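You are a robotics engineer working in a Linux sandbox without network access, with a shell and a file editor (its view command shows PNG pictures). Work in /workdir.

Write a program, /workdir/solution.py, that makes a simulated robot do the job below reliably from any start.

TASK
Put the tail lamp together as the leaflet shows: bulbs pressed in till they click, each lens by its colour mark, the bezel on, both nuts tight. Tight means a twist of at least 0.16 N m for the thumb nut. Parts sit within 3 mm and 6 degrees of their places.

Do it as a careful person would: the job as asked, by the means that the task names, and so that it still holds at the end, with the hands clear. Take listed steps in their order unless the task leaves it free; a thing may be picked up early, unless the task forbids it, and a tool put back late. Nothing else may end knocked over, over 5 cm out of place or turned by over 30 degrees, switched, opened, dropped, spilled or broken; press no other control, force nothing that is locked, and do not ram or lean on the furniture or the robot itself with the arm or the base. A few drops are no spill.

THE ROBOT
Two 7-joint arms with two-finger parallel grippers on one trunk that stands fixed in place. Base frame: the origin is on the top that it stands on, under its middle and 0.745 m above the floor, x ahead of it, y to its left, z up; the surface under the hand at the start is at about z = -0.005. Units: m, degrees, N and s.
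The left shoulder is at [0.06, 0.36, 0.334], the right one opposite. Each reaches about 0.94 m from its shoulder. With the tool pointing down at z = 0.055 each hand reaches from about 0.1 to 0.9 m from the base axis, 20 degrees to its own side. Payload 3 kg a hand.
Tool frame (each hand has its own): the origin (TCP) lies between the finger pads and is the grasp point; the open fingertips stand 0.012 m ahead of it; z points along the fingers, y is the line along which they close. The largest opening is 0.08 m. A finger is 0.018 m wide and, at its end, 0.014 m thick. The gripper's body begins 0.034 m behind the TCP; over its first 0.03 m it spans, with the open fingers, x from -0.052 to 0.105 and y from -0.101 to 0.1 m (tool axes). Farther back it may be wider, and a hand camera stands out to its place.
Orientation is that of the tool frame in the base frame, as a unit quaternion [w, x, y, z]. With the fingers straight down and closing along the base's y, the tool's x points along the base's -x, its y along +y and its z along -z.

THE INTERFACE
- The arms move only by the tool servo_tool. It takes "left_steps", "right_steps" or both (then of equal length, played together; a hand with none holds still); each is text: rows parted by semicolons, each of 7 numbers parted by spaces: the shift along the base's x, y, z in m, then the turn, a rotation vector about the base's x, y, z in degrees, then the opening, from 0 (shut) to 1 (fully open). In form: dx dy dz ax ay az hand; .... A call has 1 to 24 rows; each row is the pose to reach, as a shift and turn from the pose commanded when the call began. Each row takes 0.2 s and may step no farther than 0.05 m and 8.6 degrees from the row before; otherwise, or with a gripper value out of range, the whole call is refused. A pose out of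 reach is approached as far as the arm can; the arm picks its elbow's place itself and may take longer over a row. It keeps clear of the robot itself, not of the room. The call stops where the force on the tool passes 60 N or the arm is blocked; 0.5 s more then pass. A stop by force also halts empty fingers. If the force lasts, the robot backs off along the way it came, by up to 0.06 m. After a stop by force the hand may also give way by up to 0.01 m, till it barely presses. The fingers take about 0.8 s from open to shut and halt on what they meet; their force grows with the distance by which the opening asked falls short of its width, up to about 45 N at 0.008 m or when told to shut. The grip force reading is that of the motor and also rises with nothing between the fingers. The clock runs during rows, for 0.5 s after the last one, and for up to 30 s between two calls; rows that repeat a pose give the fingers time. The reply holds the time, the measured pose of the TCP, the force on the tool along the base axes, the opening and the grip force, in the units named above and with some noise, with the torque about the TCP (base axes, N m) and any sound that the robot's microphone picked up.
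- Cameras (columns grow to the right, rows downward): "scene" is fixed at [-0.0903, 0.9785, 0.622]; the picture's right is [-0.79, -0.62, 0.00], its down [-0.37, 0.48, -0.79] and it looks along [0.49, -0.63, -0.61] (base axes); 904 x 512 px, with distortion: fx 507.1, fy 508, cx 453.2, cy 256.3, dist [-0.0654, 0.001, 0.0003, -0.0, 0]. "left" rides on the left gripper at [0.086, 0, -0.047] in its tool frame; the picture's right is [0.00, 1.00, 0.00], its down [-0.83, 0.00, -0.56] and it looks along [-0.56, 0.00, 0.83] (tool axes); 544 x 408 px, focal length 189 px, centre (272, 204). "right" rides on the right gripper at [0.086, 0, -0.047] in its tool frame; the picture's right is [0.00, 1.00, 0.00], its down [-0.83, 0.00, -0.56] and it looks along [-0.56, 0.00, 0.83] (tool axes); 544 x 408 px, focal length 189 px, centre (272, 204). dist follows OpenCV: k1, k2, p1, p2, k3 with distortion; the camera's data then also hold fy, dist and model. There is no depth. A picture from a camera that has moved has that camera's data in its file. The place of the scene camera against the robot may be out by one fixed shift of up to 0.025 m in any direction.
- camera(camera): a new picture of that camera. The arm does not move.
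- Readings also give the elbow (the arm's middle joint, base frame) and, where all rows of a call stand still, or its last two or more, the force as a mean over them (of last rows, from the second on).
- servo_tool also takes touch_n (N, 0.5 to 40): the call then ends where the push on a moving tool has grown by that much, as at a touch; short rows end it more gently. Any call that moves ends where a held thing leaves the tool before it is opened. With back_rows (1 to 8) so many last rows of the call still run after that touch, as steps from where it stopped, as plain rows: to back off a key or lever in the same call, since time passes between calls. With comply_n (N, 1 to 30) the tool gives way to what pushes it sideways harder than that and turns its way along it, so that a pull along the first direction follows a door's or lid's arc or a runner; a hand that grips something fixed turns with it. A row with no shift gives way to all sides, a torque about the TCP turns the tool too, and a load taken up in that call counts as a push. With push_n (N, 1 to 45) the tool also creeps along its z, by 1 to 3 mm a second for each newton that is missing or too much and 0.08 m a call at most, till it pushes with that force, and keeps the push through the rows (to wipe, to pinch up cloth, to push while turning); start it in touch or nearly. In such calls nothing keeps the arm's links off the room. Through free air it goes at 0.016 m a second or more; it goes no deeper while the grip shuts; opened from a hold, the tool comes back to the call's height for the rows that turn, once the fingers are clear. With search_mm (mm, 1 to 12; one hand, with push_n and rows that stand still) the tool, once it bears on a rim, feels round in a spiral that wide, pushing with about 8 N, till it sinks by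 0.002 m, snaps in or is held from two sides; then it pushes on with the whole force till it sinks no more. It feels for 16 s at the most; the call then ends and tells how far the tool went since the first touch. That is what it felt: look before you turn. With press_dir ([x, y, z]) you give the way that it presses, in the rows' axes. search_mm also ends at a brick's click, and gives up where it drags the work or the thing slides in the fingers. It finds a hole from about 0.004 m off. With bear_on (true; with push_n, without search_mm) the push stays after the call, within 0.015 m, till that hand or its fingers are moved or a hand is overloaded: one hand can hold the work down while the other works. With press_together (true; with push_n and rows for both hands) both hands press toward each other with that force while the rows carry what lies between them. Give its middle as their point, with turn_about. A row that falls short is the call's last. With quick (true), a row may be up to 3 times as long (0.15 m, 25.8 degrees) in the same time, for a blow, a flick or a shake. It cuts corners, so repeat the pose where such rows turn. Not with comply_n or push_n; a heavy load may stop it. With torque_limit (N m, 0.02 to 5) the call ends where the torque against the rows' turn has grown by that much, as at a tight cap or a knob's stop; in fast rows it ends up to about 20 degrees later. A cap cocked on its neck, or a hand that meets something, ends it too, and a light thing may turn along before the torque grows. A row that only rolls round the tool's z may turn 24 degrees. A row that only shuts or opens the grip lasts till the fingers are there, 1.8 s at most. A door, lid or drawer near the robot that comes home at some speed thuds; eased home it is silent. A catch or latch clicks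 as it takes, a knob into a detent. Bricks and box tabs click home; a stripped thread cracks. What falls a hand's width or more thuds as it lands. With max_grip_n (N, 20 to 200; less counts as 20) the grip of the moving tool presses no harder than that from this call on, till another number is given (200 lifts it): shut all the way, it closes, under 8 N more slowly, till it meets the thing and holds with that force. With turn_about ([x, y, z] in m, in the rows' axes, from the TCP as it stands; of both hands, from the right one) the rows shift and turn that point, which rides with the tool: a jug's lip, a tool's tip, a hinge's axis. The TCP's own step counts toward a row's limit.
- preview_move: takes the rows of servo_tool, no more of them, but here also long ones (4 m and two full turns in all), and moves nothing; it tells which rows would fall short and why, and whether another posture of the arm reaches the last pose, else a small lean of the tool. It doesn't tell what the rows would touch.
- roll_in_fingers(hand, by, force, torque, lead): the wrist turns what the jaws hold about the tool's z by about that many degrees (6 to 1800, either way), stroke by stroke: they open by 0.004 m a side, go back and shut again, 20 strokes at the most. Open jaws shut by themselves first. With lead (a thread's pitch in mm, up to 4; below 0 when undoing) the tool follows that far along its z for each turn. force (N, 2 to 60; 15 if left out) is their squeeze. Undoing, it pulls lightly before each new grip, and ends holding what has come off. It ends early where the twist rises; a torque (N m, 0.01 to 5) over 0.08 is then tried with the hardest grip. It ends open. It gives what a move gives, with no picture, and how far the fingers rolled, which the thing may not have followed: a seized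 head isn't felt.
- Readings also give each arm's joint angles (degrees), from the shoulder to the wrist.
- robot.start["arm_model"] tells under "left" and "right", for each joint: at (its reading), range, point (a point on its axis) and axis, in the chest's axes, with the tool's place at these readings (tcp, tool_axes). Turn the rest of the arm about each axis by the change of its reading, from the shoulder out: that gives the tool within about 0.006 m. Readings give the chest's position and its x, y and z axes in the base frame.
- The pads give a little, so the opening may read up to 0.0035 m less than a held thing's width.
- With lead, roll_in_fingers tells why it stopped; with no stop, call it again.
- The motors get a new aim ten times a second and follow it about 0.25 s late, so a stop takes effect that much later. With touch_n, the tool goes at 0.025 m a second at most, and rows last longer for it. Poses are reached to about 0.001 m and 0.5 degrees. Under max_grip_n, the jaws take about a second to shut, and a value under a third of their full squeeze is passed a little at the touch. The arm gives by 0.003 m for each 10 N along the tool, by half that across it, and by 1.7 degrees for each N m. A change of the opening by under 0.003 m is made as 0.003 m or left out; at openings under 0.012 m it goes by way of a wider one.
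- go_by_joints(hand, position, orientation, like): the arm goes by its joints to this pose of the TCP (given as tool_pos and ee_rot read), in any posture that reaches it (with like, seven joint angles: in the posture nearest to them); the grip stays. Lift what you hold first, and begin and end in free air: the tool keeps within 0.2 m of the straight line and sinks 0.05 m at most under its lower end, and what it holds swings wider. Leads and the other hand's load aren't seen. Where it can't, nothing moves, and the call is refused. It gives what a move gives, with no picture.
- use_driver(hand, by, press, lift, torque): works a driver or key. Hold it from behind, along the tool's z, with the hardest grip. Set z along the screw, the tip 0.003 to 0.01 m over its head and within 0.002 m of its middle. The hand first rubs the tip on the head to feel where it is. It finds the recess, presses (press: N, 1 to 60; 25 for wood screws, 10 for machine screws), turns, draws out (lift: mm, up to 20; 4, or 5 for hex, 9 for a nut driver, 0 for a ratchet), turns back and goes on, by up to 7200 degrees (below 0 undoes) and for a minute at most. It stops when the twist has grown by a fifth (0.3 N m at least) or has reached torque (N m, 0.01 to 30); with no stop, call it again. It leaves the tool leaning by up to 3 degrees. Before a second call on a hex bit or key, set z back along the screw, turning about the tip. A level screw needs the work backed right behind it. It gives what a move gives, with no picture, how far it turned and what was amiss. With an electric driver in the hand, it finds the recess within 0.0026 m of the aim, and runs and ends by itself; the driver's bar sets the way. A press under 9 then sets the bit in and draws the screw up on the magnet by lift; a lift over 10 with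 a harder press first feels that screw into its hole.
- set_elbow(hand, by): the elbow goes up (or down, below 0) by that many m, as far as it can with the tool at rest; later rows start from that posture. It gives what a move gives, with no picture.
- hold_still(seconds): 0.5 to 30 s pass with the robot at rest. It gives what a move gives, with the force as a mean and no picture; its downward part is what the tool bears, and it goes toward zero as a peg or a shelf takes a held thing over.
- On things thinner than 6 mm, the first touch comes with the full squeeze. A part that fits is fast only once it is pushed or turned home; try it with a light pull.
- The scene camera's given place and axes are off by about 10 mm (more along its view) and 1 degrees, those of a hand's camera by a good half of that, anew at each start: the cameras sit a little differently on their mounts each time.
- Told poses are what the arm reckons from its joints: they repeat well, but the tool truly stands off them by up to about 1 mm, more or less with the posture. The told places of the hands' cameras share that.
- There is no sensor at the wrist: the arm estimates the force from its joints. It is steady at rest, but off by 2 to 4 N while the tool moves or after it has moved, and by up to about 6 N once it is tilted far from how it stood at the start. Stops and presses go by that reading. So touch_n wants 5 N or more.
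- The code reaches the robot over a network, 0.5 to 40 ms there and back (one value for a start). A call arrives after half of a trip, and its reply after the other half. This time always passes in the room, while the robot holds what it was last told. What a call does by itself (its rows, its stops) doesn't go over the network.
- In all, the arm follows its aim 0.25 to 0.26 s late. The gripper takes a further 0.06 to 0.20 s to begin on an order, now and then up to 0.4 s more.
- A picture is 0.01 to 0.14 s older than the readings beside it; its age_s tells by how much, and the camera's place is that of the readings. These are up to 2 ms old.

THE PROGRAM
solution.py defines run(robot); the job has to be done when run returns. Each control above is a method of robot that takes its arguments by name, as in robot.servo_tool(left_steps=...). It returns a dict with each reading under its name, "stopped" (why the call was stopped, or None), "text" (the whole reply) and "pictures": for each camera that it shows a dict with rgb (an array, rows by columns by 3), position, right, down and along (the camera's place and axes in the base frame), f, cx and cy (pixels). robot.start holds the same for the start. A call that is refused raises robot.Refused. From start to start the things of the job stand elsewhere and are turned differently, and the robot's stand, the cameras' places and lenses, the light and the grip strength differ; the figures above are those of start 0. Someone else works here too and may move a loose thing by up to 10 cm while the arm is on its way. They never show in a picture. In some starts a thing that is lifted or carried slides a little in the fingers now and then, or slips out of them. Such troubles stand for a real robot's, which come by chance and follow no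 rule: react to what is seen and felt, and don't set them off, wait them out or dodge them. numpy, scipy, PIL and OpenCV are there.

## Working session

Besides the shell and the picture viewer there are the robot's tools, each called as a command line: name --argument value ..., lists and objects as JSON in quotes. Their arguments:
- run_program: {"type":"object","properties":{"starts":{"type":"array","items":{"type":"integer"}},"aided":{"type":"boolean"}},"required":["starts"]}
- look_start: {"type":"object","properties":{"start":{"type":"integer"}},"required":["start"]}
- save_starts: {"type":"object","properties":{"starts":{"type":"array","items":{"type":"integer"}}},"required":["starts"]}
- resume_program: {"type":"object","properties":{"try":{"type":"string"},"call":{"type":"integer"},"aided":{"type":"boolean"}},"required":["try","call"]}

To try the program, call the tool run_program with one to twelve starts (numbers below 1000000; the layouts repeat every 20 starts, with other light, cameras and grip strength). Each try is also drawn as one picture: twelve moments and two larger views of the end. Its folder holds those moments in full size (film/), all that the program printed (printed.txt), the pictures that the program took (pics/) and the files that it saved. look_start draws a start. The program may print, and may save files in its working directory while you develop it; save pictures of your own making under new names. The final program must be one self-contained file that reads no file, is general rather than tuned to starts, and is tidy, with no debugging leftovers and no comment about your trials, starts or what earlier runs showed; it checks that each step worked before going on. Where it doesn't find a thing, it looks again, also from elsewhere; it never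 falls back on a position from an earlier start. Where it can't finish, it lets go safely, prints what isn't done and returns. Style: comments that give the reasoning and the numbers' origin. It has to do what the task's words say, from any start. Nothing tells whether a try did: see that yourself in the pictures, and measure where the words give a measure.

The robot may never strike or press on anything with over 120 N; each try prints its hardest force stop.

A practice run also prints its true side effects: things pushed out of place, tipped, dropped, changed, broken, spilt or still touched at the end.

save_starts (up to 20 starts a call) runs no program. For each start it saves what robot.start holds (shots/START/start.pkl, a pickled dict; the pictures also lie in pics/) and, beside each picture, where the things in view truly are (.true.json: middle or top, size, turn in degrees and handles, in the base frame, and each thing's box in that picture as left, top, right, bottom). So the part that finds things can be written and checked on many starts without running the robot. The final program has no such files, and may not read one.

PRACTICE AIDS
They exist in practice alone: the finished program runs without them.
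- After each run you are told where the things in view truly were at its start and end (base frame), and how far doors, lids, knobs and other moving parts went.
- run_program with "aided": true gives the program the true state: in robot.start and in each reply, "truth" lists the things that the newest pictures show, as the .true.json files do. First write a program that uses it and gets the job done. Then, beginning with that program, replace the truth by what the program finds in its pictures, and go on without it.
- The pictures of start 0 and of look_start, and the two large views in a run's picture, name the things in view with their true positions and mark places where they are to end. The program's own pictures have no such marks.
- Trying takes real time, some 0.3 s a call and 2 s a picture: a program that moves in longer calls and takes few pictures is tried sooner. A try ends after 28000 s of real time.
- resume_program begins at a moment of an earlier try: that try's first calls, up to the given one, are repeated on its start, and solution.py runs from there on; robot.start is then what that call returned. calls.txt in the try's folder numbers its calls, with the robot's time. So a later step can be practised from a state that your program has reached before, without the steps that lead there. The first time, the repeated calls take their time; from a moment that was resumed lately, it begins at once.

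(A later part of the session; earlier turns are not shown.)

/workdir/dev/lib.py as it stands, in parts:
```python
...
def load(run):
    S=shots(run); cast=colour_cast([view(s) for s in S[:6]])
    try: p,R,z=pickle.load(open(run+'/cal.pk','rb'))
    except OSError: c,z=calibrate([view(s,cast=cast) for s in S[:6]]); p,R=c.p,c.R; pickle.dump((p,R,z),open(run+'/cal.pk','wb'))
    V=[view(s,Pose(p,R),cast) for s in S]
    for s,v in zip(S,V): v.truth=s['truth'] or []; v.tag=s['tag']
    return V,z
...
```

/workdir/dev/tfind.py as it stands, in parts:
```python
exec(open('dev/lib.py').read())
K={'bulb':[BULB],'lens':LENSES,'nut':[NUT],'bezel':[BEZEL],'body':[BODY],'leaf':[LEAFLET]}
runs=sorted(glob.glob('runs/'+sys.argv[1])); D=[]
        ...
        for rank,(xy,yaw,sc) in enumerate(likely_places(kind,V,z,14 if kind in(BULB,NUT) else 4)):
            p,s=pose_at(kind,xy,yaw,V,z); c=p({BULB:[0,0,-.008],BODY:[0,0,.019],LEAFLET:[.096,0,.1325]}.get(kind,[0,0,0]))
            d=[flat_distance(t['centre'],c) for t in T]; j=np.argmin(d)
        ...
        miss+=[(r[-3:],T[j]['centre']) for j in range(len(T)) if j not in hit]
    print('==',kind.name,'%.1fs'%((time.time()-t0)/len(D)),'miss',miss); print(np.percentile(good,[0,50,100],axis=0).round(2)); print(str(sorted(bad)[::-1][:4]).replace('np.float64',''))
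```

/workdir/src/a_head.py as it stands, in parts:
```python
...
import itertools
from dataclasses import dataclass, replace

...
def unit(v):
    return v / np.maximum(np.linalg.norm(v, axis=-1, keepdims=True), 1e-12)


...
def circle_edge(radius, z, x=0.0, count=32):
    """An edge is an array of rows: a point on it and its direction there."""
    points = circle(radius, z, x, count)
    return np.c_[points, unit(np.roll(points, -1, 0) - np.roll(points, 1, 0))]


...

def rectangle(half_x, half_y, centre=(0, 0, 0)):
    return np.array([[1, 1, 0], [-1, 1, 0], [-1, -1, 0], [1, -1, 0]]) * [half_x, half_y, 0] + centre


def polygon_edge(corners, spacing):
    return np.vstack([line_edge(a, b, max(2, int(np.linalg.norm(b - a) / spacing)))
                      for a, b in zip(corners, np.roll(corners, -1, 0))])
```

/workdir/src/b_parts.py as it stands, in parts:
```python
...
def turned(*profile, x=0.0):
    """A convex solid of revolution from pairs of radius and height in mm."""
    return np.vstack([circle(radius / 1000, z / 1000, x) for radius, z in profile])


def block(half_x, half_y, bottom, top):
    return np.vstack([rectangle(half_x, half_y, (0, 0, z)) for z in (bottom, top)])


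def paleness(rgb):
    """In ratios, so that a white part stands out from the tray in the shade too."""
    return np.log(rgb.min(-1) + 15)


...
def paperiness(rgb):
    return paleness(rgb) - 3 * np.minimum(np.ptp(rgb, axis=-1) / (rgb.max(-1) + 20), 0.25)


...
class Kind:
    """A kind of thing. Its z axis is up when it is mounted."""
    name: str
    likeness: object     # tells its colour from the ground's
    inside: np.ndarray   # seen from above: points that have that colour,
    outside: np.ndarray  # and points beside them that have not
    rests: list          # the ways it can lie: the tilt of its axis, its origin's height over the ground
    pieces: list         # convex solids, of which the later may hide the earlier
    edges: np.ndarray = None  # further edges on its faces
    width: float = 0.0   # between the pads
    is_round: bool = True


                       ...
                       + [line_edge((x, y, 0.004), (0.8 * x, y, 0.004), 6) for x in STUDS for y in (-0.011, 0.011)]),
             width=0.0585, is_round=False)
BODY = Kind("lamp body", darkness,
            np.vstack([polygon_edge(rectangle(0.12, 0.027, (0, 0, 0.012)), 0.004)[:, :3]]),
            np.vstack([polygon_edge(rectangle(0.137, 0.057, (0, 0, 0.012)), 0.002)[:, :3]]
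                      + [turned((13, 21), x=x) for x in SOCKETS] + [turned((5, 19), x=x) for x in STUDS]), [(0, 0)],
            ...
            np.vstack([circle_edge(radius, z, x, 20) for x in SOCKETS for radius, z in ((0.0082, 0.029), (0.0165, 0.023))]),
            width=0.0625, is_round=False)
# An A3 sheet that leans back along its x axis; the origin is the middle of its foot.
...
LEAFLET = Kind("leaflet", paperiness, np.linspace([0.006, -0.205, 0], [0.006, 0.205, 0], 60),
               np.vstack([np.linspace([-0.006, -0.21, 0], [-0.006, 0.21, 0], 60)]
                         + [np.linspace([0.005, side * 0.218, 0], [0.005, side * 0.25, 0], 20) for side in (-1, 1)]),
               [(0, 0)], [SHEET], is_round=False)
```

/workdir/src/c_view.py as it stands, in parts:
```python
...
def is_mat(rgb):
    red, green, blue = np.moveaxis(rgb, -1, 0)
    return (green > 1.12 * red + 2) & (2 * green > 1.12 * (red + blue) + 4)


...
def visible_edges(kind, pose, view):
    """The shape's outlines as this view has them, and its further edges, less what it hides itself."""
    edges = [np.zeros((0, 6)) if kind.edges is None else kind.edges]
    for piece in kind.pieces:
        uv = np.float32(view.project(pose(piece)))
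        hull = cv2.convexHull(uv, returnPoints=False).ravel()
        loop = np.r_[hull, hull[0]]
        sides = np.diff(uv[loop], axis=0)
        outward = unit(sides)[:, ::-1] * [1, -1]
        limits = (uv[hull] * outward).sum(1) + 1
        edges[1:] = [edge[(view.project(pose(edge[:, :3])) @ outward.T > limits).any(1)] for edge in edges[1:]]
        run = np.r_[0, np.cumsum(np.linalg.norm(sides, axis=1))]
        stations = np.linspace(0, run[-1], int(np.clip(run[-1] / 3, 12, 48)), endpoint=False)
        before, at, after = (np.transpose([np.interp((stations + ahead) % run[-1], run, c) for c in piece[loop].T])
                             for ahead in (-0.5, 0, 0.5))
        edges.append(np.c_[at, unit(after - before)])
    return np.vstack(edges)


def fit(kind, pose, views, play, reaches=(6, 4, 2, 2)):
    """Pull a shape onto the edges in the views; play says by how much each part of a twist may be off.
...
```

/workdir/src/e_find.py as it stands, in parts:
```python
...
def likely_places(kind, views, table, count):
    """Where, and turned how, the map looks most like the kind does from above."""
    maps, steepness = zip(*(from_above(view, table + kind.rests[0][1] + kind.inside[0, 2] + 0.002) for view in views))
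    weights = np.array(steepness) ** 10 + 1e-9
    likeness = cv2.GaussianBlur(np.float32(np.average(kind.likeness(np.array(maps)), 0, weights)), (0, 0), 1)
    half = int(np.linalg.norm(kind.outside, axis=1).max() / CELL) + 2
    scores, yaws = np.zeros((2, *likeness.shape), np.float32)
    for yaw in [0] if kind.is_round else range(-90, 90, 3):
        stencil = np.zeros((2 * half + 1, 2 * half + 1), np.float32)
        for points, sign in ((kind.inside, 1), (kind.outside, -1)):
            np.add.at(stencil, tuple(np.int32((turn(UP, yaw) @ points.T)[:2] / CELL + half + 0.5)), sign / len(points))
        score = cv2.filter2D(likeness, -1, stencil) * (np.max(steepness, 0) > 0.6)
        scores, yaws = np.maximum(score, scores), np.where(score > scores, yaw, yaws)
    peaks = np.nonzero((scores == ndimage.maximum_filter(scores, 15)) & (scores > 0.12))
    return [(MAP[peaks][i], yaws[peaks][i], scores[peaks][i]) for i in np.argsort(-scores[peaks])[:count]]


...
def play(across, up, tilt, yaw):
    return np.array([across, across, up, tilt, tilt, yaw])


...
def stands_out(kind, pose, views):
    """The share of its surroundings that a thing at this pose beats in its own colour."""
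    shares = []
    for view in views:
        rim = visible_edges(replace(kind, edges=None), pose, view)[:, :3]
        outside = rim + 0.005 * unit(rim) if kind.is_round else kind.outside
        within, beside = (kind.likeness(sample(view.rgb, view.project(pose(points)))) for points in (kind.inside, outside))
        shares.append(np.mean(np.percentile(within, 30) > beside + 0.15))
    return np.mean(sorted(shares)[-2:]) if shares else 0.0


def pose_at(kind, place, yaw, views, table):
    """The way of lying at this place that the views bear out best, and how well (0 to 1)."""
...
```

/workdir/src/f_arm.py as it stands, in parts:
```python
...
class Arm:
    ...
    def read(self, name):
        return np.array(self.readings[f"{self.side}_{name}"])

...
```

View /workdir/dev/m.png

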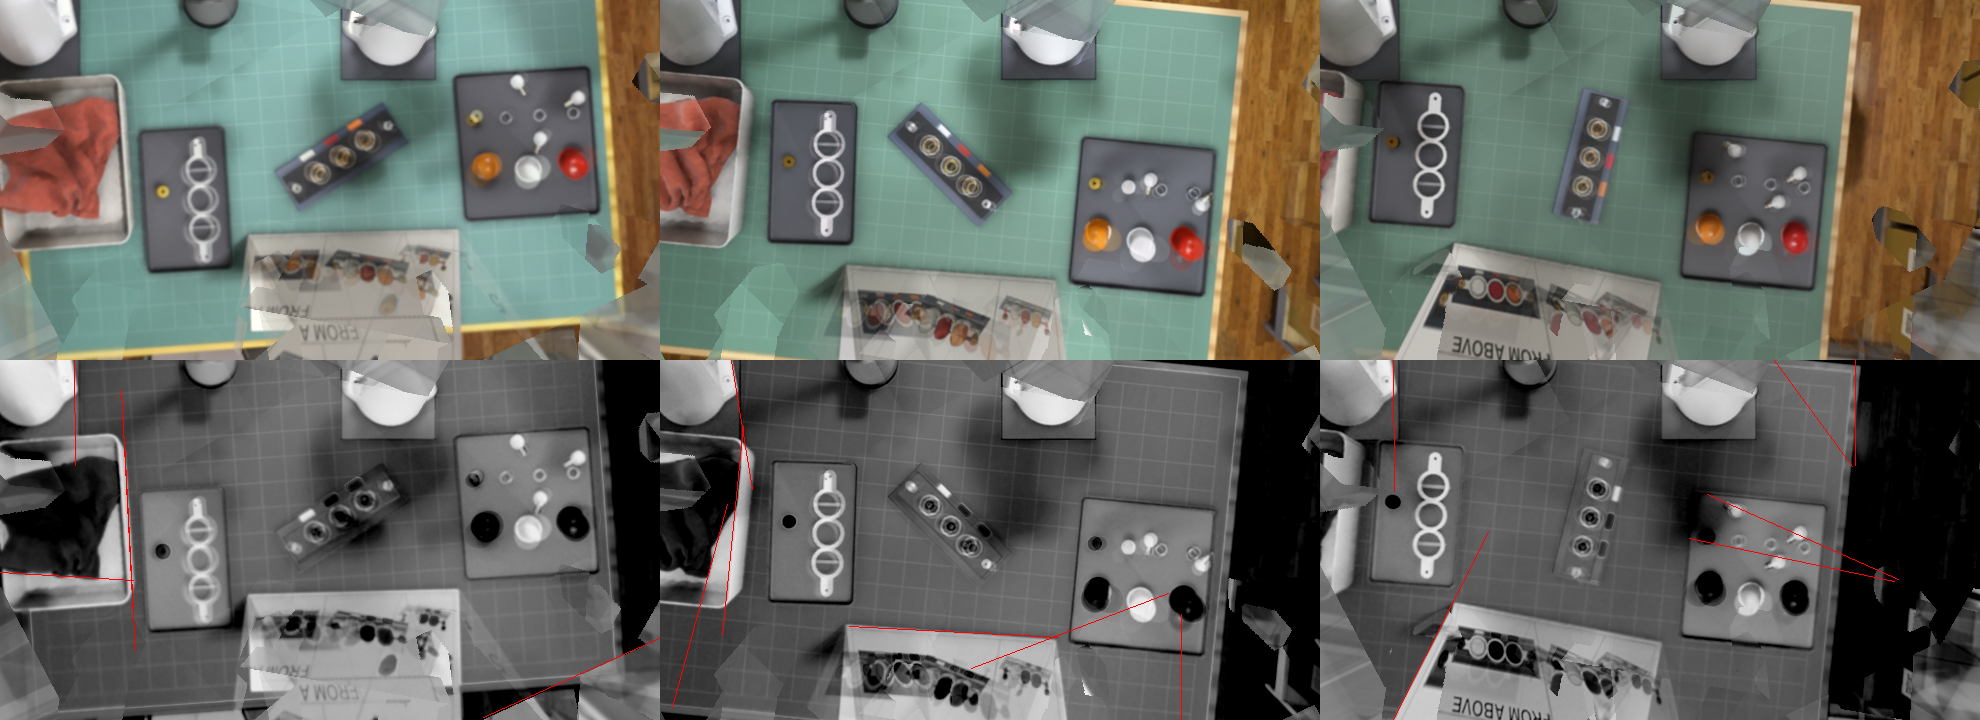

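```bash
cd /workdir; python - <<'E'
p='src/b_parts.py'; s=open(p).read()
s=s.replace('''    return paleness(rgb) - 3 * np.minimum(np.ptp(rgb, axis=-1) / (rgb.max(-1) + 20), 0.25)
''','''    return np.clip(2.5 - 15 * np.ptp(rgb, axis=-1) / (rgb.max(-1) + 20), 0, 1) * np.clip(rgb.min(-1) / 60 - 1, 0, 1)
''')
s=s.replace('''    is_round: bool = True
''','''    yaws: tuple = (0,)   # the turns in which to look for it

    @property
    def is_round(self):
        return len(self.yaws) == 1

    @property
    def points(self):
        return np.vstack([*self.pieces, self.edges[:, :3]])
''')
s=s.replace("edges: np.ndarray = None  # further edges on its faces","edges: np.ndarray = field(default_factory=lambda: np.zeros((0, 6)))  # further edges on its faces")
s=s.replace("width=0.0585, is_round=False","width=0.0585, yaws=range(-90, 90, 3)").replace("width=0.0625, is_round=False","width=0.0625, yaws=range(-90, 90, 3)")
s=s.replace('''    return np.vstack([rectangle(half_x, half_y, (0, 0, z)) for z in (bottom, top)])''','''    return np.vstack([frame_edge(half_x, half_y, z)[:, :3] for z in (bottom, top)])''')
s=s.replace("np.vstack([polygon_edge(rectangle(0.12, 0.027, (0, 0, 0.012)), 0.004)[:, :3]])","frame_edge(0.12, 0.027, 0.012)[:, :3]").replace("polygon_edge(rectangle(0.137, 0.057, (0, 0, 0.012)), 0.002)[:, :3]","block(0.137, 0.057, 0, 0.012)")
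a=s.index("SHEET = ")
s=s[:a]+'''LEAFLET = Kind("leaflet", paperiness, np.linspace([0.008, -0.205, 0], [0.008, 0.205, 0], 60),
               np.vstack([np.linspace([-0.008, -0.21, 0], [-0.008, 0.21, 0], 60)]
                         + [np.linspace([0.005, side * 0.218, 0], [0.005, side * 0.24, 0], 10) for side in (-1, 1)]),
               [(0, 0)], [np.vstack([np.linspace([0, y, 0.003], [0.14, y, 0.265], 25) for y in np.linspace(-0.21, 0.21, 29)])],
               yaws=range(-40, 40, 2))
# The trays' rims and the rings for the bulbs matter only because a finger could land on them.
TRAYS = [Kind("tray", lambda rgb: 1.0 - is_mat(rgb), frame_edge(x - 0.006, y - 0.006, 0.01)[:, :3],
              frame_edge(x + 0.006, y + 0.006, 0.01)[:, :3], [(0, 0)], [block(x, y, 0.004, 0.014)],
              frame_edge(x - 0.004, y - 0.004, 0.014), yaws=range(-90, 90, 3)) for x, y in ((0.145, 0.135), (0.14, 0.085))]
RING = Kind("ring", paleness, turned((9.8, 0)), turned((15, 0), (4, 0)), [(0, 0.01)],
            [turned((11.5, 0))], circle_edge(0.008, 0, count=12))
'''
open(p,'w').write(s)
p='src/a_head.py'; s=open(p).read()
s=s[:s.index("def rectangle(")]+'''def frame_edge(half_x, half_y, z):
    """The sides of a level rectangle, with a point at each corner and about every 5 mm."""
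    corners = np.array([[1, 1, 1], [-1, 1, 1], [-1, -1, 1], [1, -1, 1]]) * [half_x, half_y, z]
    points = np.vstack([np.linspace(a, b, int(np.linalg.norm(b - a) / 0.005), endpoint=False)
                        for a, b in zip(corners, np.roll(corners, -1, 0))])
    return np.c_[points, unit(np.roll(points, -1, 0) - points)]
'''
open(p,'w').write(s)
p='src/c_view.py'; s=open(p).read()
s=s.replace("[np.zeros((0, 6)) if kind.edges is None else kind.edges]","[kind.edges]")
open(p,'w').write(s)
p='src/e_find.py'; s=open(p).read()
s=s.replace("for yaw in [0] if kind.is_round else range(-90, 90, 3):","for yaw in kind.yaws:").replace("visible_edges(replace(kind, edges=None), pose, view)[:, :3]","visible_edges(kind, pose, view)[len(kind.edges):, :3]")
open(p,'w').write(s)
p='dev/tfind.py'; s=open(p).read()
s=s.replace("'leaf':[LEAFLET]","'leaf':[LEAFLET],'tray':TRAYS").replace("BODY:[0,0,.019],","BODY:[0,0,.019],TRAYS[0]:[0,0,.007],TRAYS[1]:[0,0,.007],").replace("'miss',miss","'miss',len(miss),miss[:4]")
open(p,'w').write(s)
E
python dev/tfind.py '014*' body leaf tray; cat > dev/z.py <<'E'
exec(open('dev/lib.py').read())
for r in sorted(glob.glob('runs/014*')):
    V,z=load(r); o=[]
    for xy,yaw,sc in likely_places(RING,V[:6],z,25):
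        if xy[1]>.3:
            p,s=pose_at(RING,xy,yaw,V[:6],z)
            if s>.35:
                p2,s2=fit(RING,p,V[6:],play(.003,.005,.1,1)); o.append(f'{sc:.2f}/{s:.2f} h{(p.p[2]-z)*1e3:.1f} {s2:.2f} h{(p2.p[2]-z)*1e3:.1f}')
    print(r[-3:],' | '.join(o))
E
python dev/z.py; grep -h 'black parts' dev/tab.txt | awk '{print $7,$8,$9}' | sort | uniq -c
```

```text
     16 [0.17, 0.28, 0.014]
     20 [0.27, 0.29, 0.014]Traceback (most recent call last):
  File "/workdir/dev/tfind.py", line 1, in <module>
    exec(open('dev/lib.py').read())
    ~~~~^^^^^^^^^^^^^^^^^^^^^^^^^^^
  File "<string>", line 2, in <module>
  File "/workdir/src/b_parts.py", line 51, in <module>
    class Kind:
    ...<17 lines>...
            return np.vstack([*self.pieces, self.edges[:, :3]])
  File "/workdir/src/b_parts.py", line 59, in Kind
    edges: np.ndarray = field(default_factory=lambda: np.zeros((0, 6)))  # further edges on its faces
                        ^^^^^
NameError: name 'field' is not defined
Traceback (most recent call last):
  File "/workdir/dev/z.py", line 1, in <module>
    exec(open('dev/lib.py').read())
    ~~~~^^^^^^^^^^^^^^^^^^^^^^^^^^^
  File "<string>", line 2, in <module>
  File "/workdir/src/b_parts.py", line 51, in <module>
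    class Kind:
  File "/workdir/src/b_parts.py", line 59, in Kind
    edges: np.ndarray = field(default_factory=lambda: np.zeros((0, 6)))  # further edges on its faces
                        ^^^^^
NameError: name 'field' is not defined
```

```bash
cd /workdir; sed -i 's/from dataclasses import dataclass, replace/from dataclasses import dataclass, field, replace/' src/a_head.py; python dev/tfind.py '014*' body leaf tray; python dev/z.py
```

```text
== lamp body 0.9s miss 0 []
[[0.   0.54 0.56 0.11 0.01 0.02 0.05]
 [0.   0.68 0.72 0.53 0.18 0.52 0.1 ]
 [0.   0.73 0.77 1.08 0.49 1.31 0.2 ]]
[((0.31), 0.38, '109', [0.353, 0.262, 0.0]), ((0.28), 0.42, '103', [0.341, 0.331, 0.001]), ((0.27), 0.47, '108', [0.236, 0.385, -0.001]), ((0.26), 0.44, '101', [0.226, 0.381, 0.002])]
== leaflet 0.9s miss 0 []
[[0.   0.79 0.65 0.52 0.15 0.1  0.01]
 [0.   0.96 0.85 1.05 0.84 0.82 0.04]
 [0.   0.99 0.92 2.7  4.85 1.6  0.14]]
[((0.46), 0.72, '100', [0.463, 0.217, 0.002]), ((0.43), 0.65, '100', [0.464, 0.178, 0.002]), ((0.34), 0.61, '103', [0.498, 0.126, 0.002]), ((0.29), 0.71, '108', [0.169, -0.4, 0.0])]
== tray 0.8s miss 13 [('100', [0.394, -0.049, 0.002]), ('101', [0.202, 0.641, -0.149]), ('101', [0.379, -0.046, -0.002]), ('102', [0.285, 0.546, 0.003])]
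[[0.   0.74 0.42 0.   0.12 0.18 0.03]
 [0.   0.91 0.53 0.69 0.78 2.29 0.39]
 [0.   0.96 0.59 2.6  2.09 3.45 1.16]]
[((0.36), 0.5, '103', [0.446, -0.154, -0.006]), ((0.32), 0.5, '105', [0.339, -0.162, -0.002]), ((0.31), 0.52, '108', [0.348, -0.099, -0.006]), ((0.31), 0.51, '104', [0.336, -0.232, -0.002])]
== tray 0.7s miss 12 [('100', [0.286, 0.632, 0.002]), ('101', [0.291, 0.636, -0.002]), ('101', [0.202, 0.641, -0.149]), ('102', [0.285, 0.546, 0.003])]
[[0.   0.55 0.4  0.03 0.29 1.27 0.01]
 [0.   0.94 0.48 1.04 2.41 2.18 0.31]
 [0.   0.98 0.62 3.36 4.62 3.75 0.76]]
[((0.3), 0.67, '107', [0.357, 0.452, -0.005]), ((0.3), 0.64, '108', [0.247, 0.627, -0.004]), ((0.3), 0.63, '104', [0.28, 0.491, -0.004]), ((0.29), 0.66, '100', [0.222, 0.628, -0.004])]
100 0.30/0.61 h11.5 0.47 h13.1 | 0.29/0.64 h12.2 0.53 h12.7 | 0.25/0.62 h12.7 0.57 h13.3
101 0.36/0.86 h14.0 0.64 h15.0 | 0.36/0.84 h14.0 0.70 h14.9 | 0.34/0.87 h14.2 0.61 h14.9
102 0.40/0.75 h13.2 0.53 h13.8 | 0.40/0.92 h13.3 0.66 h14.9 | 0.33/0.77 h13.2 0.80 h14.4
103 0.40/0.71 h13.2 0.45 h15.7 | 0.35/0.69 h12.8 0.50 h16.9 | 0.33/0.71 h13.2 0.55 h16.0
104 0.41/0.88 h13.5 0.64 h14.4 | 0.35/0.85 h13.5 0.80 h14.1 | 0.30/0.72 h13.3 0.71 h14.4
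105 0.33/0.74 h14.1 0.71 h14.4 | 0.32/0.81 h14.3 0.49 h14.5
106 0.42/0.90 h13.5 0.63 h14.2 | 0.40/0.88 h13.5 0.63 h14.3 | 0.35/0.89 h13.5 0.65 h14.4
107 0.35/0.82 h12.5 0.42 h14.7 | 0.34/0.77 h12.8 0.70 h15.8 | 0.34/0.86 h12.8 0.52 h14.6
108 0.35/0.77 h12.0 0.61 h14.4 | 0.35/0.77 h12.5 0.55 h14.5 | 0.35/0.77 h12.3 0.58 h14.3
109 0.34/0.87 h14.1 0.72 h14.1 | 0.29/0.56 h14.1 0.60 h14.5 | 0.20/0.41 h14.1 0.52 h13.6
```

```bash
cd /workdir && ls src dev runs | head -120 && wc -l src/* && cat src/a_head.py src/b_parts.py
```

```text
dev:
base0.py
cal0.py
docal.py
env.py
ex1.py
ex2.py
ex3.py
ex4.py
ex5.py
ex6.py
ex7.py
ex8.py
geo.py
hook.py
kin.py
lib.py
m.png
m2.png
mo.py
mont.py
moved.py
p.sh
padfit.py
prof.py
reach.py
sheetA.png
sheetB.png
tab.py
tab.txt
tfind.py
vfind.py
z.py

runs:
002_start1
003_start0
004_start19
004_start4
004_start5
005_start5
006_start5
007_start5
008_start5
009_start5
010_start1
011_start1
012_start5
013_start0
013_start1
014_start100
014_start101
014_start102
014_start103
014_start104
014_start105
014_start106
014_start107
014_start108
014_start109

src:
a_head.py
b_parts.py
c_view.py
d_calib.py
e_find.py
f_arm.py
  113 src/a_head.py
  119 src/b_parts.py
  125 src/c_view.py
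   71 src/d_calib.py
   85 src/e_find.py
  126 src/f_arm.py
  639 total
"""Assemble the tail lamp: bulbs, lenses, bezel, thumb nuts, in the leaflet's order.

Everything is located with the hand cameras, which are calibrated first. The left
hand fits the parts; the right one holds a part that lay on its side while the left
takes it anew from the top. Lengths are in m, angles in degrees, in the base frame.
"""
import copy
import itertools
from dataclasses import dataclass, field, replace

import cv2
import numpy as np
from scipy import ndimage
from scipy.optimize import least_squares
from scipy.spatial.transform import Rotation

X, Y, UP = np.eye(3)


class Setback(Exception):
    """A step did not work out; its caller may try again."""


# ---------------------------------------------------------------- geometry

def turn(axis, degrees):
    return Rotation.from_rotvec(np.multiply(axis, degrees), degrees=True).as_matrix()


def unit(v):
    return v / np.maximum(np.linalg.norm(v, axis=-1, keepdims=True), 1e-12)


def heading(v):
    return np.degrees(np.arctan2(v[1], v[0]))


def wrap(degrees):
    return (degrees + 180) % 360 - 180


def angle_between(a, b):
    return np.degrees(np.arccos(np.clip(unit(a) @ unit(b), -1, 1)))


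def flat_distance(a, b):
    return np.linalg.norm(np.asarray(a)[..., :2] - np.asarray(b)[..., :2], axis=-1)


class Pose:
    """A frame: origin p and axes R (columns). Calling it maps local points out."""

    def __init__(self, p=(0, 0, 0), R=np.eye(3)):
        self.p, self.R = np.array(p, float), np.array(R, float)

    def __call__(self, points):
        return np.asarray(points) @ self.R.T + self.p

    def __mul__(self, other):
        return Pose(self(other.p), self.R @ other.R)

    def inverse(self):
        return Pose(-self.p @ self.R, self.R.T)

    def local(self, points):
        return (np.asarray(points) - self.p) @ self.R

    def shifted(self, by):
        return Pose(self.p + by, self.R)

    def at_height(self, z):
        return Pose([*self.p[:2], z], self.R)

    def moved(self, twist):
        """Shifted by twist[:3] and turned about its origin by twist[3:] (degrees)."""
        return Pose(self.p + twist[:3], turn(twist[3:], 1) @ self.R)

    def twist_to(self, other):
        return np.r_[other.p - self.p, Rotation.from_matrix(other.R @ self.R.T).as_rotvec(degrees=True)]

    @property
    def axis(self):
        return self.R[:, 2]


def pointing_down(p, yaw, pitch=0):
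    """A tool pose whose camera faces along the heading yaw; pitch tips its view downward."""
    return Pose(p, turn(UP, yaw) @ turn(Y, 180 + pitch))


def circle(radius, z, x=0.0, count=48):
    a = np.arange(count) * 2 * np.pi / count
    return np.c_[x + radius * np.cos(a), radius * np.sin(a), np.full(count, z)]


def circle_edge(radius, z, x=0.0, count=32):
    """An edge is an array of rows: a point on it and its direction there."""
    points = circle(radius, z, x, count)
    return np.c_[points, unit(np.roll(points, -1, 0) - np.roll(points, 1, 0))]


def line_edge(a, b, count):
    a, b = np.array(a, float), np.array(b, float)
    share = (np.arange(count)[:, None] + 1) / (count + 1)
    return np.c_[a + share * (b - a), np.tile(unit(b - a), (count, 1))]


def frame_edge(half_x, half_y, z):
    """The sides of a level rectangle, with a point at each corner and about every 5 mm."""
    corners = np.array([[1, 1, 1], [-1, 1, 1], [-1, -1, 1], [1, -1, 1]]) * [half_x, half_y, z]
    points = np.vstack([np.linspace(a, b, int(np.linalg.norm(b - a) / 0.005), endpoint=False)
                        for a, b in zip(corners, np.roll(corners, -1, 0))])
    return np.c_[points, unit(np.roll(points, -1, 0) - points)]

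# ---------------------------------------------------------------- the hand's shape (tool frame)

# A finger's tip and its slanting shank, generously, with y counted from the pad's face.
FINGER = [np.array([[x, y, z] for x in (-0.011, 0.011) for y, z in outline]) for outline in (
    [(-0.0015, 0.014), (0.016, 0.014), (-0.0015, -0.009), (0.016, -0.009)],
    [(0.006, -0.005), (0.017, -0.004), (0.013, -0.036), (0.029, -0.026), (0.029, -0.036)])]
PALM_EDGE = np.array([0.03, 0, -0.032])

# The edges that the camera sees of the open hand's dark pads, eight points on each.
PAD_EDGES = np.vstack([line_edge(*np.multiply(ends, [1, side, 1]) / 1000, 8) for side in (-1, 1) for ends in (
    [(9.44, 41, 8.93), (9.44, 48.84, 8.93)], [(9.44, 48.84, 5), (9.44, 48.84, -4)],
    [(8.4, 48.84, -5.03), (-8.4, 48.84, -5.03)], [(-9.44, 48.84, -5.03), (-9.44, 41, -5.03)],
    [(-9.44, 40.44, -4), (-9.44, 40.44, 1)])])


# ---------------------------------------------------------------- the things' shapes, measured in close-ups

def turned(*profile, x=0.0):
    """A convex solid of revolution from pairs of radius and height in mm."""
    return np.vstack([circle(radius / 1000, z / 1000, x) for radius, z in profile])


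def block(half_x, half_y, bottom, top):
    return np.vstack([frame_edge(half_x, half_y, z)[:, :3] for z in (bottom, top)])


def paleness(rgb):
    """In ratios, so that a white part stands out from the tray in the shade too."""
    return np.log(rgb.min(-1) + 15)


def darkness(rgb):
    return -np.log(rgb[..., 1] + 15)


def paperiness(rgb):
    return np.clip(2.5 - 15 * np.ptp(rgb, axis=-1) / (rgb.max(-1) + 20), 0, 1) * np.clip(rgb.min(-1) / 60 - 1, 0, 1)


def hue_between(low, high):
    """Makes a measure of how strongly a colour has a hue in this range, where red is 0 and yellow 60."""
    def likeness(rgb):
        red, green, blue = np.moveaxis(rgb, -1, 0)
        hue = np.degrees(np.arctan2(np.sqrt(3) * (green - blue), 2 * red - green - blue))
        return np.clip(np.minimum(hue - low, high - hue) / 6 + 0.5, 0, 1) * np.ptp(rgb, axis=-1) / (rgb.max(-1) + 20)
    return likeness


@dataclass(eq=False)
class Kind:
    """A kind of thing. Its z axis is up when it is mounted."""
    name: str
    likeness: object     # tells its colour from the ground's
    inside: np.ndarray   # seen from above: points that have that colour,
    outside: np.ndarray  # and points beside them that have not
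    rests: list          # the ways it can lie: the tilt of its axis, its origin's height over the ground
    pieces: list         # convex solids, of which the later may hide the earlier
    edges: np.ndarray = field(default_factory=lambda: np.zeros((0, 6)))  # further edges on its faces
    width: float = 0.0   # between the pads
    yaws: tuple = (0,)   # the turns in which to look for it

    @property
    def is_round(self):
        return len(self.yaws) == 1

    @property
    def points(self):
        return np.vstack([*self.pieces, self.edges[:, :3]])


SOCKETS, STUDS = (-0.056, 0.0, 0.056), (-0.108, 0.108)  # along the body and the bezel
MARKS = np.array([[x, -0.04, 0.008] for x in SOCKETS])
TRAY_FLOOR = 0.004

BULB = Kind("bulb", paleness, turned((1, 0), (5, 0), (9, 0)), turned((17, 0)), [(78, 0.0125), (0, 0.0285)],
            [turned((7.4, -28), (7.4, -11.8)),
             turned((7.4, -11.8), (11.6, -6.2), (12.4, -3.2), (12.4, 3.9), (10.2, 8.1), (4.3, 12.2))], width=0.0245)
GLOBE = replace(BULB, pieces=BULB.pieces[1:])
LENSES = [Kind(f"{colour} lens", likeness, turned((3, 8), (11, 8), (18, 8)), turned((31, 8)),
               [(0, 0.024), (95, 0.0238), (180, 0.024)],
               [turned((26.1, -24), (26.1, -22)), turned((23, -22), (23, 10.2), (19.1, 18.4), (9.7, 23.5))], width=0.046)
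          for colour, likeness in (("white", paleness), ("red", hue_between(-25, 13)), ("orange", hue_between(14, 48)))]
NUT = Kind("thumb nut", hue_between(29, 75), turned((5.5, 8), (8, 8)), turned((16, 8)),
           [(0, 0.009), (90, 0.0112), (180, 0.009)], [turned((7, -9), (7, -3)), turned((11.1, -3), (11.1, 9))],
           circle_edge(0.0029, 0.009, count=10), width=0.0226)

BEZEL_RIM = np.vstack([circle_edge(0.0295, 0.004, x) for x in SOCKETS])
BEZEL_ENDS = np.vstack([circle_edge(0.011, 0.004, x, 16) for x in STUDS])
BEZEL = Kind("bezel", paleness,
             np.vstack([turned((26.5, 4), x=x) for x in SOCKETS] + [turned((7, 4), x=0.9 * x) for x in STUDS]),
             np.vstack([turned((19, 4), (34, 4), x=x) for x in SOCKETS] + [turned((16, 4), x=x) for x in STUDS]),
             [(0, 0.011), (0, 0.004)], [],
             np.vstack([BEZEL_RIM[abs(BEZEL_RIM[:, 1]) > 0.013], BEZEL_ENDS[abs(BEZEL_ENDS[:, 0]) > 0.107]]
                       + [circle_edge(0.0235, 0.004, x) for x in SOCKETS]
                       + [circle_edge(0.0035, 0.004, x, 12) for x in STUDS]
                       + [line_edge((x, y, 0.004), (0.8 * x, y, 0.004), 6) for x in STUDS for y in (-0.011, 0.011)]),
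             width=0.0585, yaws=range(-90, 90, 3))
BODY = Kind("lamp body", darkness,
            frame_edge(0.12, 0.027, 0.012)[:, :3],
            np.vstack([block(0.137, 0.057, 0, 0.012)]
                      + [turned((13, 21), x=x) for x in SOCKETS] + [turned((5, 19), x=x) for x in STUDS]), [(0, 0)],
            [block(0.128, 0.048, 0, 0.008), block(0.121, 0.0305, 0.008, 0.016)]
            + [turned((15, 16.5), (18.5, 23.5), x=x) for x in SOCKETS]
            + [turned((8.2, 19), x=x) for x in STUDS] + [turned((2.9, 19), (2.9, 37.5), x=x) for x in STUDS],
            np.vstack([circle_edge(radius, z, x, 20) for x in SOCKETS for radius, z in ((0.0082, 0.029), (0.0165, 0.023))]),
            width=0.0625, yaws=range(-90, 90, 3))
# An A3 sheet that leans back along its x axis; the origin is the middle of its foot.
LEAFLET = Kind("leaflet", paperiness, np.linspace([0.008, -0.205, 0], [0.008, 0.205, 0], 60),
               np.vstack([np.linspace([-0.008, -0.21, 0], [-0.008, 0.21, 0], 60)]
                         + [np.linspace([0.005, side * 0.218, 0], [0.005, side * 0.24, 0], 10) for side in (-1, 1)]),
               [(0, 0)], [np.vstack([np.linspace([0, y, 0.003], [0.14, y, 0.265], 25) for y in np.linspace(-0.21, 0.21, 29)])],
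               yaws=range(-40, 40, 2))
# The trays' rims and the rings for the bulbs matter only because a finger could land on them.
TRAYS = [Kind("tray", lambda rgb: 1.0 - is_mat(rgb), frame_edge(x - 0.006, y - 0.006, 0.01)[:, :3],
              frame_edge(x + 0.006, y + 0.006, 0.01)[:, :3], [(0, 0)], [block(x, y, 0.004, 0.014)],
              frame_edge(x - 0.004, y - 0.004, 0.014), yaws=range(-90, 90, 3)) for x, y in ((0.145, 0.135), (0.14, 0.085))]
RING = Kind("ring", paleness, turned((9.8, 0)), turned((15, 0), (4, 0)), [(0, 0.01)],
            [turned((11.5, 0))], circle_edge(0.008, 0, count=12))
```

```bash
cd /workdir && cat src/c_view.py src/d_calib.py
```

```text
# ---------------------------------------------------------------- pictures

def sample(image, uv):
    """Interpolated pixel values at uv (any shape that ends in 2)."""
    flat = np.clip(uv.reshape(-1, 2), -1000, 2000).astype(np.float32)
    count = len(flat)
    flat = np.resize(flat, (count // 1024 + 1, 1024, 2))
    values = cv2.remap(image, flat, None, cv2.INTER_LINEAR, borderMode=cv2.BORDER_REPLICATE)
    return values.reshape(-1, *image.shape[2:])[:count].reshape(uv.shape[:-1] + image.shape[2:])


def is_mat(rgb):
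    red, green, blue = np.moveaxis(rgb, -1, 0)
    return (green > 1.12 * red + 2) & (2 * green > 1.12 * (red + blue) + 4)


class View:
    """A hand camera's picture with the camera's and the tool's pose."""

    def __init__(self, picture, tool, gap, correction, cast):
        self.rgb = cv2.GaussianBlur(np.float32(picture["rgb"] / cast), (0, 0), 0.7)
        self.told = Pose(picture["position"], np.c_[picture["right"], picture["down"], picture["along"]])
        self.focal = picture["f"]
        # The told centre counts from the picture's corner, indices from a pixel's middle.
        self.centre = np.array([picture["cx"], picture["cy"]]) - 0.5
        self.tool, self.gap = tool, gap
        self.correct(correction)

    def correct(self, correction):
        """Place the camera, and mask the picture's border and the hand itself."""
        self.camera = self.told * correction
        self.clear = np.zeros(self.rgb.shape[:2], np.uint8)
        self.clear[3:-3, 3:-3] = 1
        self.hide([self.tool((finger + Y * self.gap / 2) * [1, side, 1]) for side in (-1, 1) for finger in FINGER])
        self.clear[int(self.project(self.tool(PALM_EDGE))[1]):] = 0

    def hide(self, convex_pieces):
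        for points in convex_pieces:
            cv2.fillConvexPoly(self.clear, cv2.convexHull(np.int32(self.project(points).round())), 0)

    def project(self, points):
        local = self.camera.local(points)
        return local[..., :2] / np.maximum(local[..., 2:], 0.005) * self.focal + self.centre

    def shows(self, uv):
        return sample(self.clear, uv) > 0

    def on_level(self, uv, z):
        """Where the rays through these pixels meet the height z."""
        rays = np.c_[(uv - self.centre) / self.focal, np.ones(len(uv))] @ self.camera.R.T
        return self.camera.p + rays * ((z - self.camera.p[2]) / np.minimum(rays[:, 2:], -1e-3))

    def trace(self, pose, edge):
        """The rows of an edge that are in sight, with their pixels and their normals in the picture."""
        uv = self.project(pose(edge[:, :3]))
        along = unit(self.project(pose(edge[:, :3] + 1e-4 * edge[:, 3:])) - uv)
        seen = self.shows(uv)
        return edge[seen], uv[seen], along[seen, ::-1] * [1, -1]


def find_edges(image, uv, normals, reach):
    """For each pixel: how far along its normal the nearest clear step in colour lies, and its contrast."""
    steps = np.arange(-reach - 1, reach + 1.1, 0.5)
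    lines = uv[:, None] + steps[:, None] * normals[:, None]
    along = normals[:, None, ::-1] * [1, -1]
    colours = sample(image, np.stack([lines - along, lines, lines + along])).mean(0)
    change = colours[:, 2:] - colours[:, :-2]
    # A change of hue counts threefold: shadows hardly make one.
    grey = change.mean(2, keepdims=True)
    slope = np.linalg.norm(grey + 3 * (change - grey), axis=2)
    before, middle, after = slope[:, :-2], slope[:, 1:-1], slope[:, 2:]
    peaks = middle * ((middle >= before) & (middle > after))
    best = np.arange(len(uv)), np.argmax(peaks * np.exp(-(steps[2:-2] / reach) ** 2), 1)
    bend = np.maximum(2 * middle[best] - before[best] - after[best], 1e-6)
    offsets = steps[2:-2][best[1]] + np.clip(0.25 * (after[best] - before[best]) / bend, -0.25, 0.25)
    return offsets, peaks[best] / (colours.mean((1, 2)) + 40)



def visible_edges(kind, pose, view):
    """The shape's outlines as this view has them, and its further edges, less what it hides itself."""
    edges = [kind.edges]
    for piece in kind.pieces:
        uv = np.float32(view.project(pose(piece)))
        hull = cv2.convexHull(uv, returnPoints=False).ravel()
        loop = np.r_[hull, hull[0]]
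        sides = np.diff(uv[loop], axis=0)
        outward = unit(sides)[:, ::-1] * [1, -1]
        limits = (uv[hull] * outward).sum(1) + 1
        edges[1:] = [edge[(view.project(pose(edge[:, :3])) @ outward.T > limits).any(1)] for edge in edges[1:]]
        run = np.r_[0, np.cumsum(np.linalg.norm(sides, axis=1))]
        stations = np.linspace(0, run[-1], int(np.clip(run[-1] / 3, 12, 48)), endpoint=False)
        before, at, after = (np.transpose([np.interp((stations + ahead) % run[-1], run, c) for c in piece[loop].T])
                             for ahead in (-0.5, 0, 0.5))
        edges.append(np.c_[at, unit(after - before)])
    return np.vstack(edges)


def fit(kind, pose, views, play, reaches=(6, 4, 2, 2)):
    """Pull a shape onto the edges in the views; play says by how much each part of a twist may be off.

    Returns the pose and the share of the shape's edges that the pictures bear out.
    """
    first, support = pose, 0.0
    for reach in reaches:
        slopes, offsets, strengths = [], [], []
        for view in views:
            edge, uv, normals = view.trace(pose, visible_edges(kind, pose, view))
            if len(edge) > 5:
                offset, contrast = find_edges(view.rgb, uv, normals, reach)
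                offsets.append(offset)
                strengths.append(np.clip(contrast / 0.08 - 0.25, 0, 1))
                slopes.append([100 * ((view.project(pose.moved(nudge)(edge[:, :3])) - uv) * normals).sum(1)
                               for nudge in np.diag(play) / 100])
        if not offsets:
            return first, 0.0
        slopes, offsets, strengths = np.hstack(slopes), np.hstack(offsets), np.hstack(strengths)
        used, step = first.twist_to(pose) / play, np.zeros(6)
        for tolerance in (reach, reach / 2, reach / 4, reach / 4):
            weights = strengths / (1 + ((offsets - step @ slopes) / tolerance) ** 2) ** 2
            step = np.linalg.solve(slopes * weights @ slopes.T + np.eye(6), slopes * weights @ offsets - used)
        pose = pose.moved(step * play)
        support = np.mean(strengths * np.exp(-(offsets - step @ slopes) ** 2))
    return pose, support


# ---------------------------------------------------------------- calibration

GRID = 0.05  # the cutting mat's squares


def colour_cast(views):
    """The camera's tint, read off the palest things in sight: the leaflet, the fingers."""
    pixels = np.vstack([view.rgb[::3, ::3].reshape(-1, 3) for view in views])
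    pixels = pixels[pixels.max(1) < 245]
    palest = pixels[pixels.min(1) >= np.percentile(pixels.min(1), 93)]
    return np.median(palest / palest.mean(1, keepdims=True), 0)


def grid_pixels(view):
    """Pixels on the middle of the mat's pale lines, and the heading of the line at each."""
    mat = cv2.erode(is_mat(cv2.blur(view.rgb, (5, 5))) & view.clear, np.ones((9, 9)))
    grey = np.log(view.rgb.mean(2) + 10)
    du, dv, duu, duv, dvv = (ndimage.gaussian_filter(grey, 1.5, order)
                             for order in ((0, 1), (1, 0), (0, 2), (1, 1), (2, 0)))
    bend = np.maximum(np.hypot((duu - dvv) / 2, duv) - (duu + dvv) / 2, 1e-9)
    angle = np.arctan2(2 * duv, duu - dvv) / 2
    to_crest = (dv * np.cos(angle) - du * np.sin(angle)) / bend
    found = np.nonzero(mat & (bend > 0.003) & (abs(to_crest) < 0.5))
    along = np.c_[np.cos(angle[found]), np.sin(angle[found])]
    uv = np.transpose(found[::-1]) + along[:, ::-1] * [-1, 1] * to_crest[found][:, None]
    places = view.on_level(uv, 0)
    near = flat_distance(places, view.camera.p) < 0.35
    return uv[near], heading((view.on_level(uv + along, 0) - places)[near].T)


def calibrate(views):
    """From views with the hand open: how the camera truly sits on its mount, and the table's height.

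    The finger pads fix its place against the tool; the mat's grid fixes its tilt and the height.
    """
    mounts = [view.tool.inverse() * view.told for view in views]
    mount = mounts[0].moved(np.mean([mounts[0].twist_to(other) for other in mounts], 0))
    # In the mean picture the fingers stay sharp while the room behind them fades.
    hand = copy.copy(views[0])
    hand.rgb, hand.camera, hand.clear = np.mean([view.rgb for view in views], 0), mount, np.ones_like(hand.clear)
    _, _, normals = hand.trace(Pose(), PAD_EDGES)
    shifts = np.mgrid[-16:17, -16:17, -20:21:2].reshape(3, -1).T / 1000
    uv = hand.project(PAD_EDGES[:, :3] - (shifts @ mount.R.T)[:, None])
    grey = np.log(hand.rgb.mean(2) + 10)
    steps = sample(grey, uv + 1.5 * normals) - sample(grey, uv - 1.5 * normals)
    best = np.argmax(np.sqrt(abs(steps.reshape(len(uv), -1, 8).mean(2))).sum(1))
    pad_pixels = uv[best] + normals * find_edges(hand.rgb, uv[best], normals, 3)[0][:, None]

    lines = [grid_pixels(view) for view in views]
    grid_yaw = np.angle(sum(np.exp(4j * np.radians(headings)).sum() for _, headings in lines), deg=True) / 4
    families = [(view, uv[abs(wrap(2 * (headings - grid_yaw - quarter))) < 20], quarter)
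                for view, (uv, headings) in zip(views, lines) for quarter in (0, 90)]

    def misfit(values):  # in pixels
        correction, table, yaw = Pose().moved(values[:6]), values[6], values[7]
        hand.camera = mount * correction
        errors = [2 * ((hand.project(PAD_EDGES[:, :3]) - pad_pixels) * normals).sum(1)]
        for view, pixels, quarter in families:
            view.camera = view.told * correction
            phases = np.exp(2j * np.pi / GRID * view.on_level(pixels, table) @ turn(UP, yaw + quarter) @ Y)
            errors.append(np.angle(phases * phases.sum().conj()) * GRID / (2 * np.pi) * view.focal / view.told.p[2])
        return np.concatenate(errors)

    values = np.r_[shifts[best], 0, 0, 0, -0.005, grid_yaw]
    for tolerance in (2, 0.3):
        values = least_squares(misfit, values, loss="cauchy", f_scale=tolerance, x_scale="jac", max_nfev=25).x
    if np.median(abs(misfit(values))) > 0.8:
        raise Setback("the camera could not be calibrated")
    return Pose().moved(values[:6]), values[6]
```

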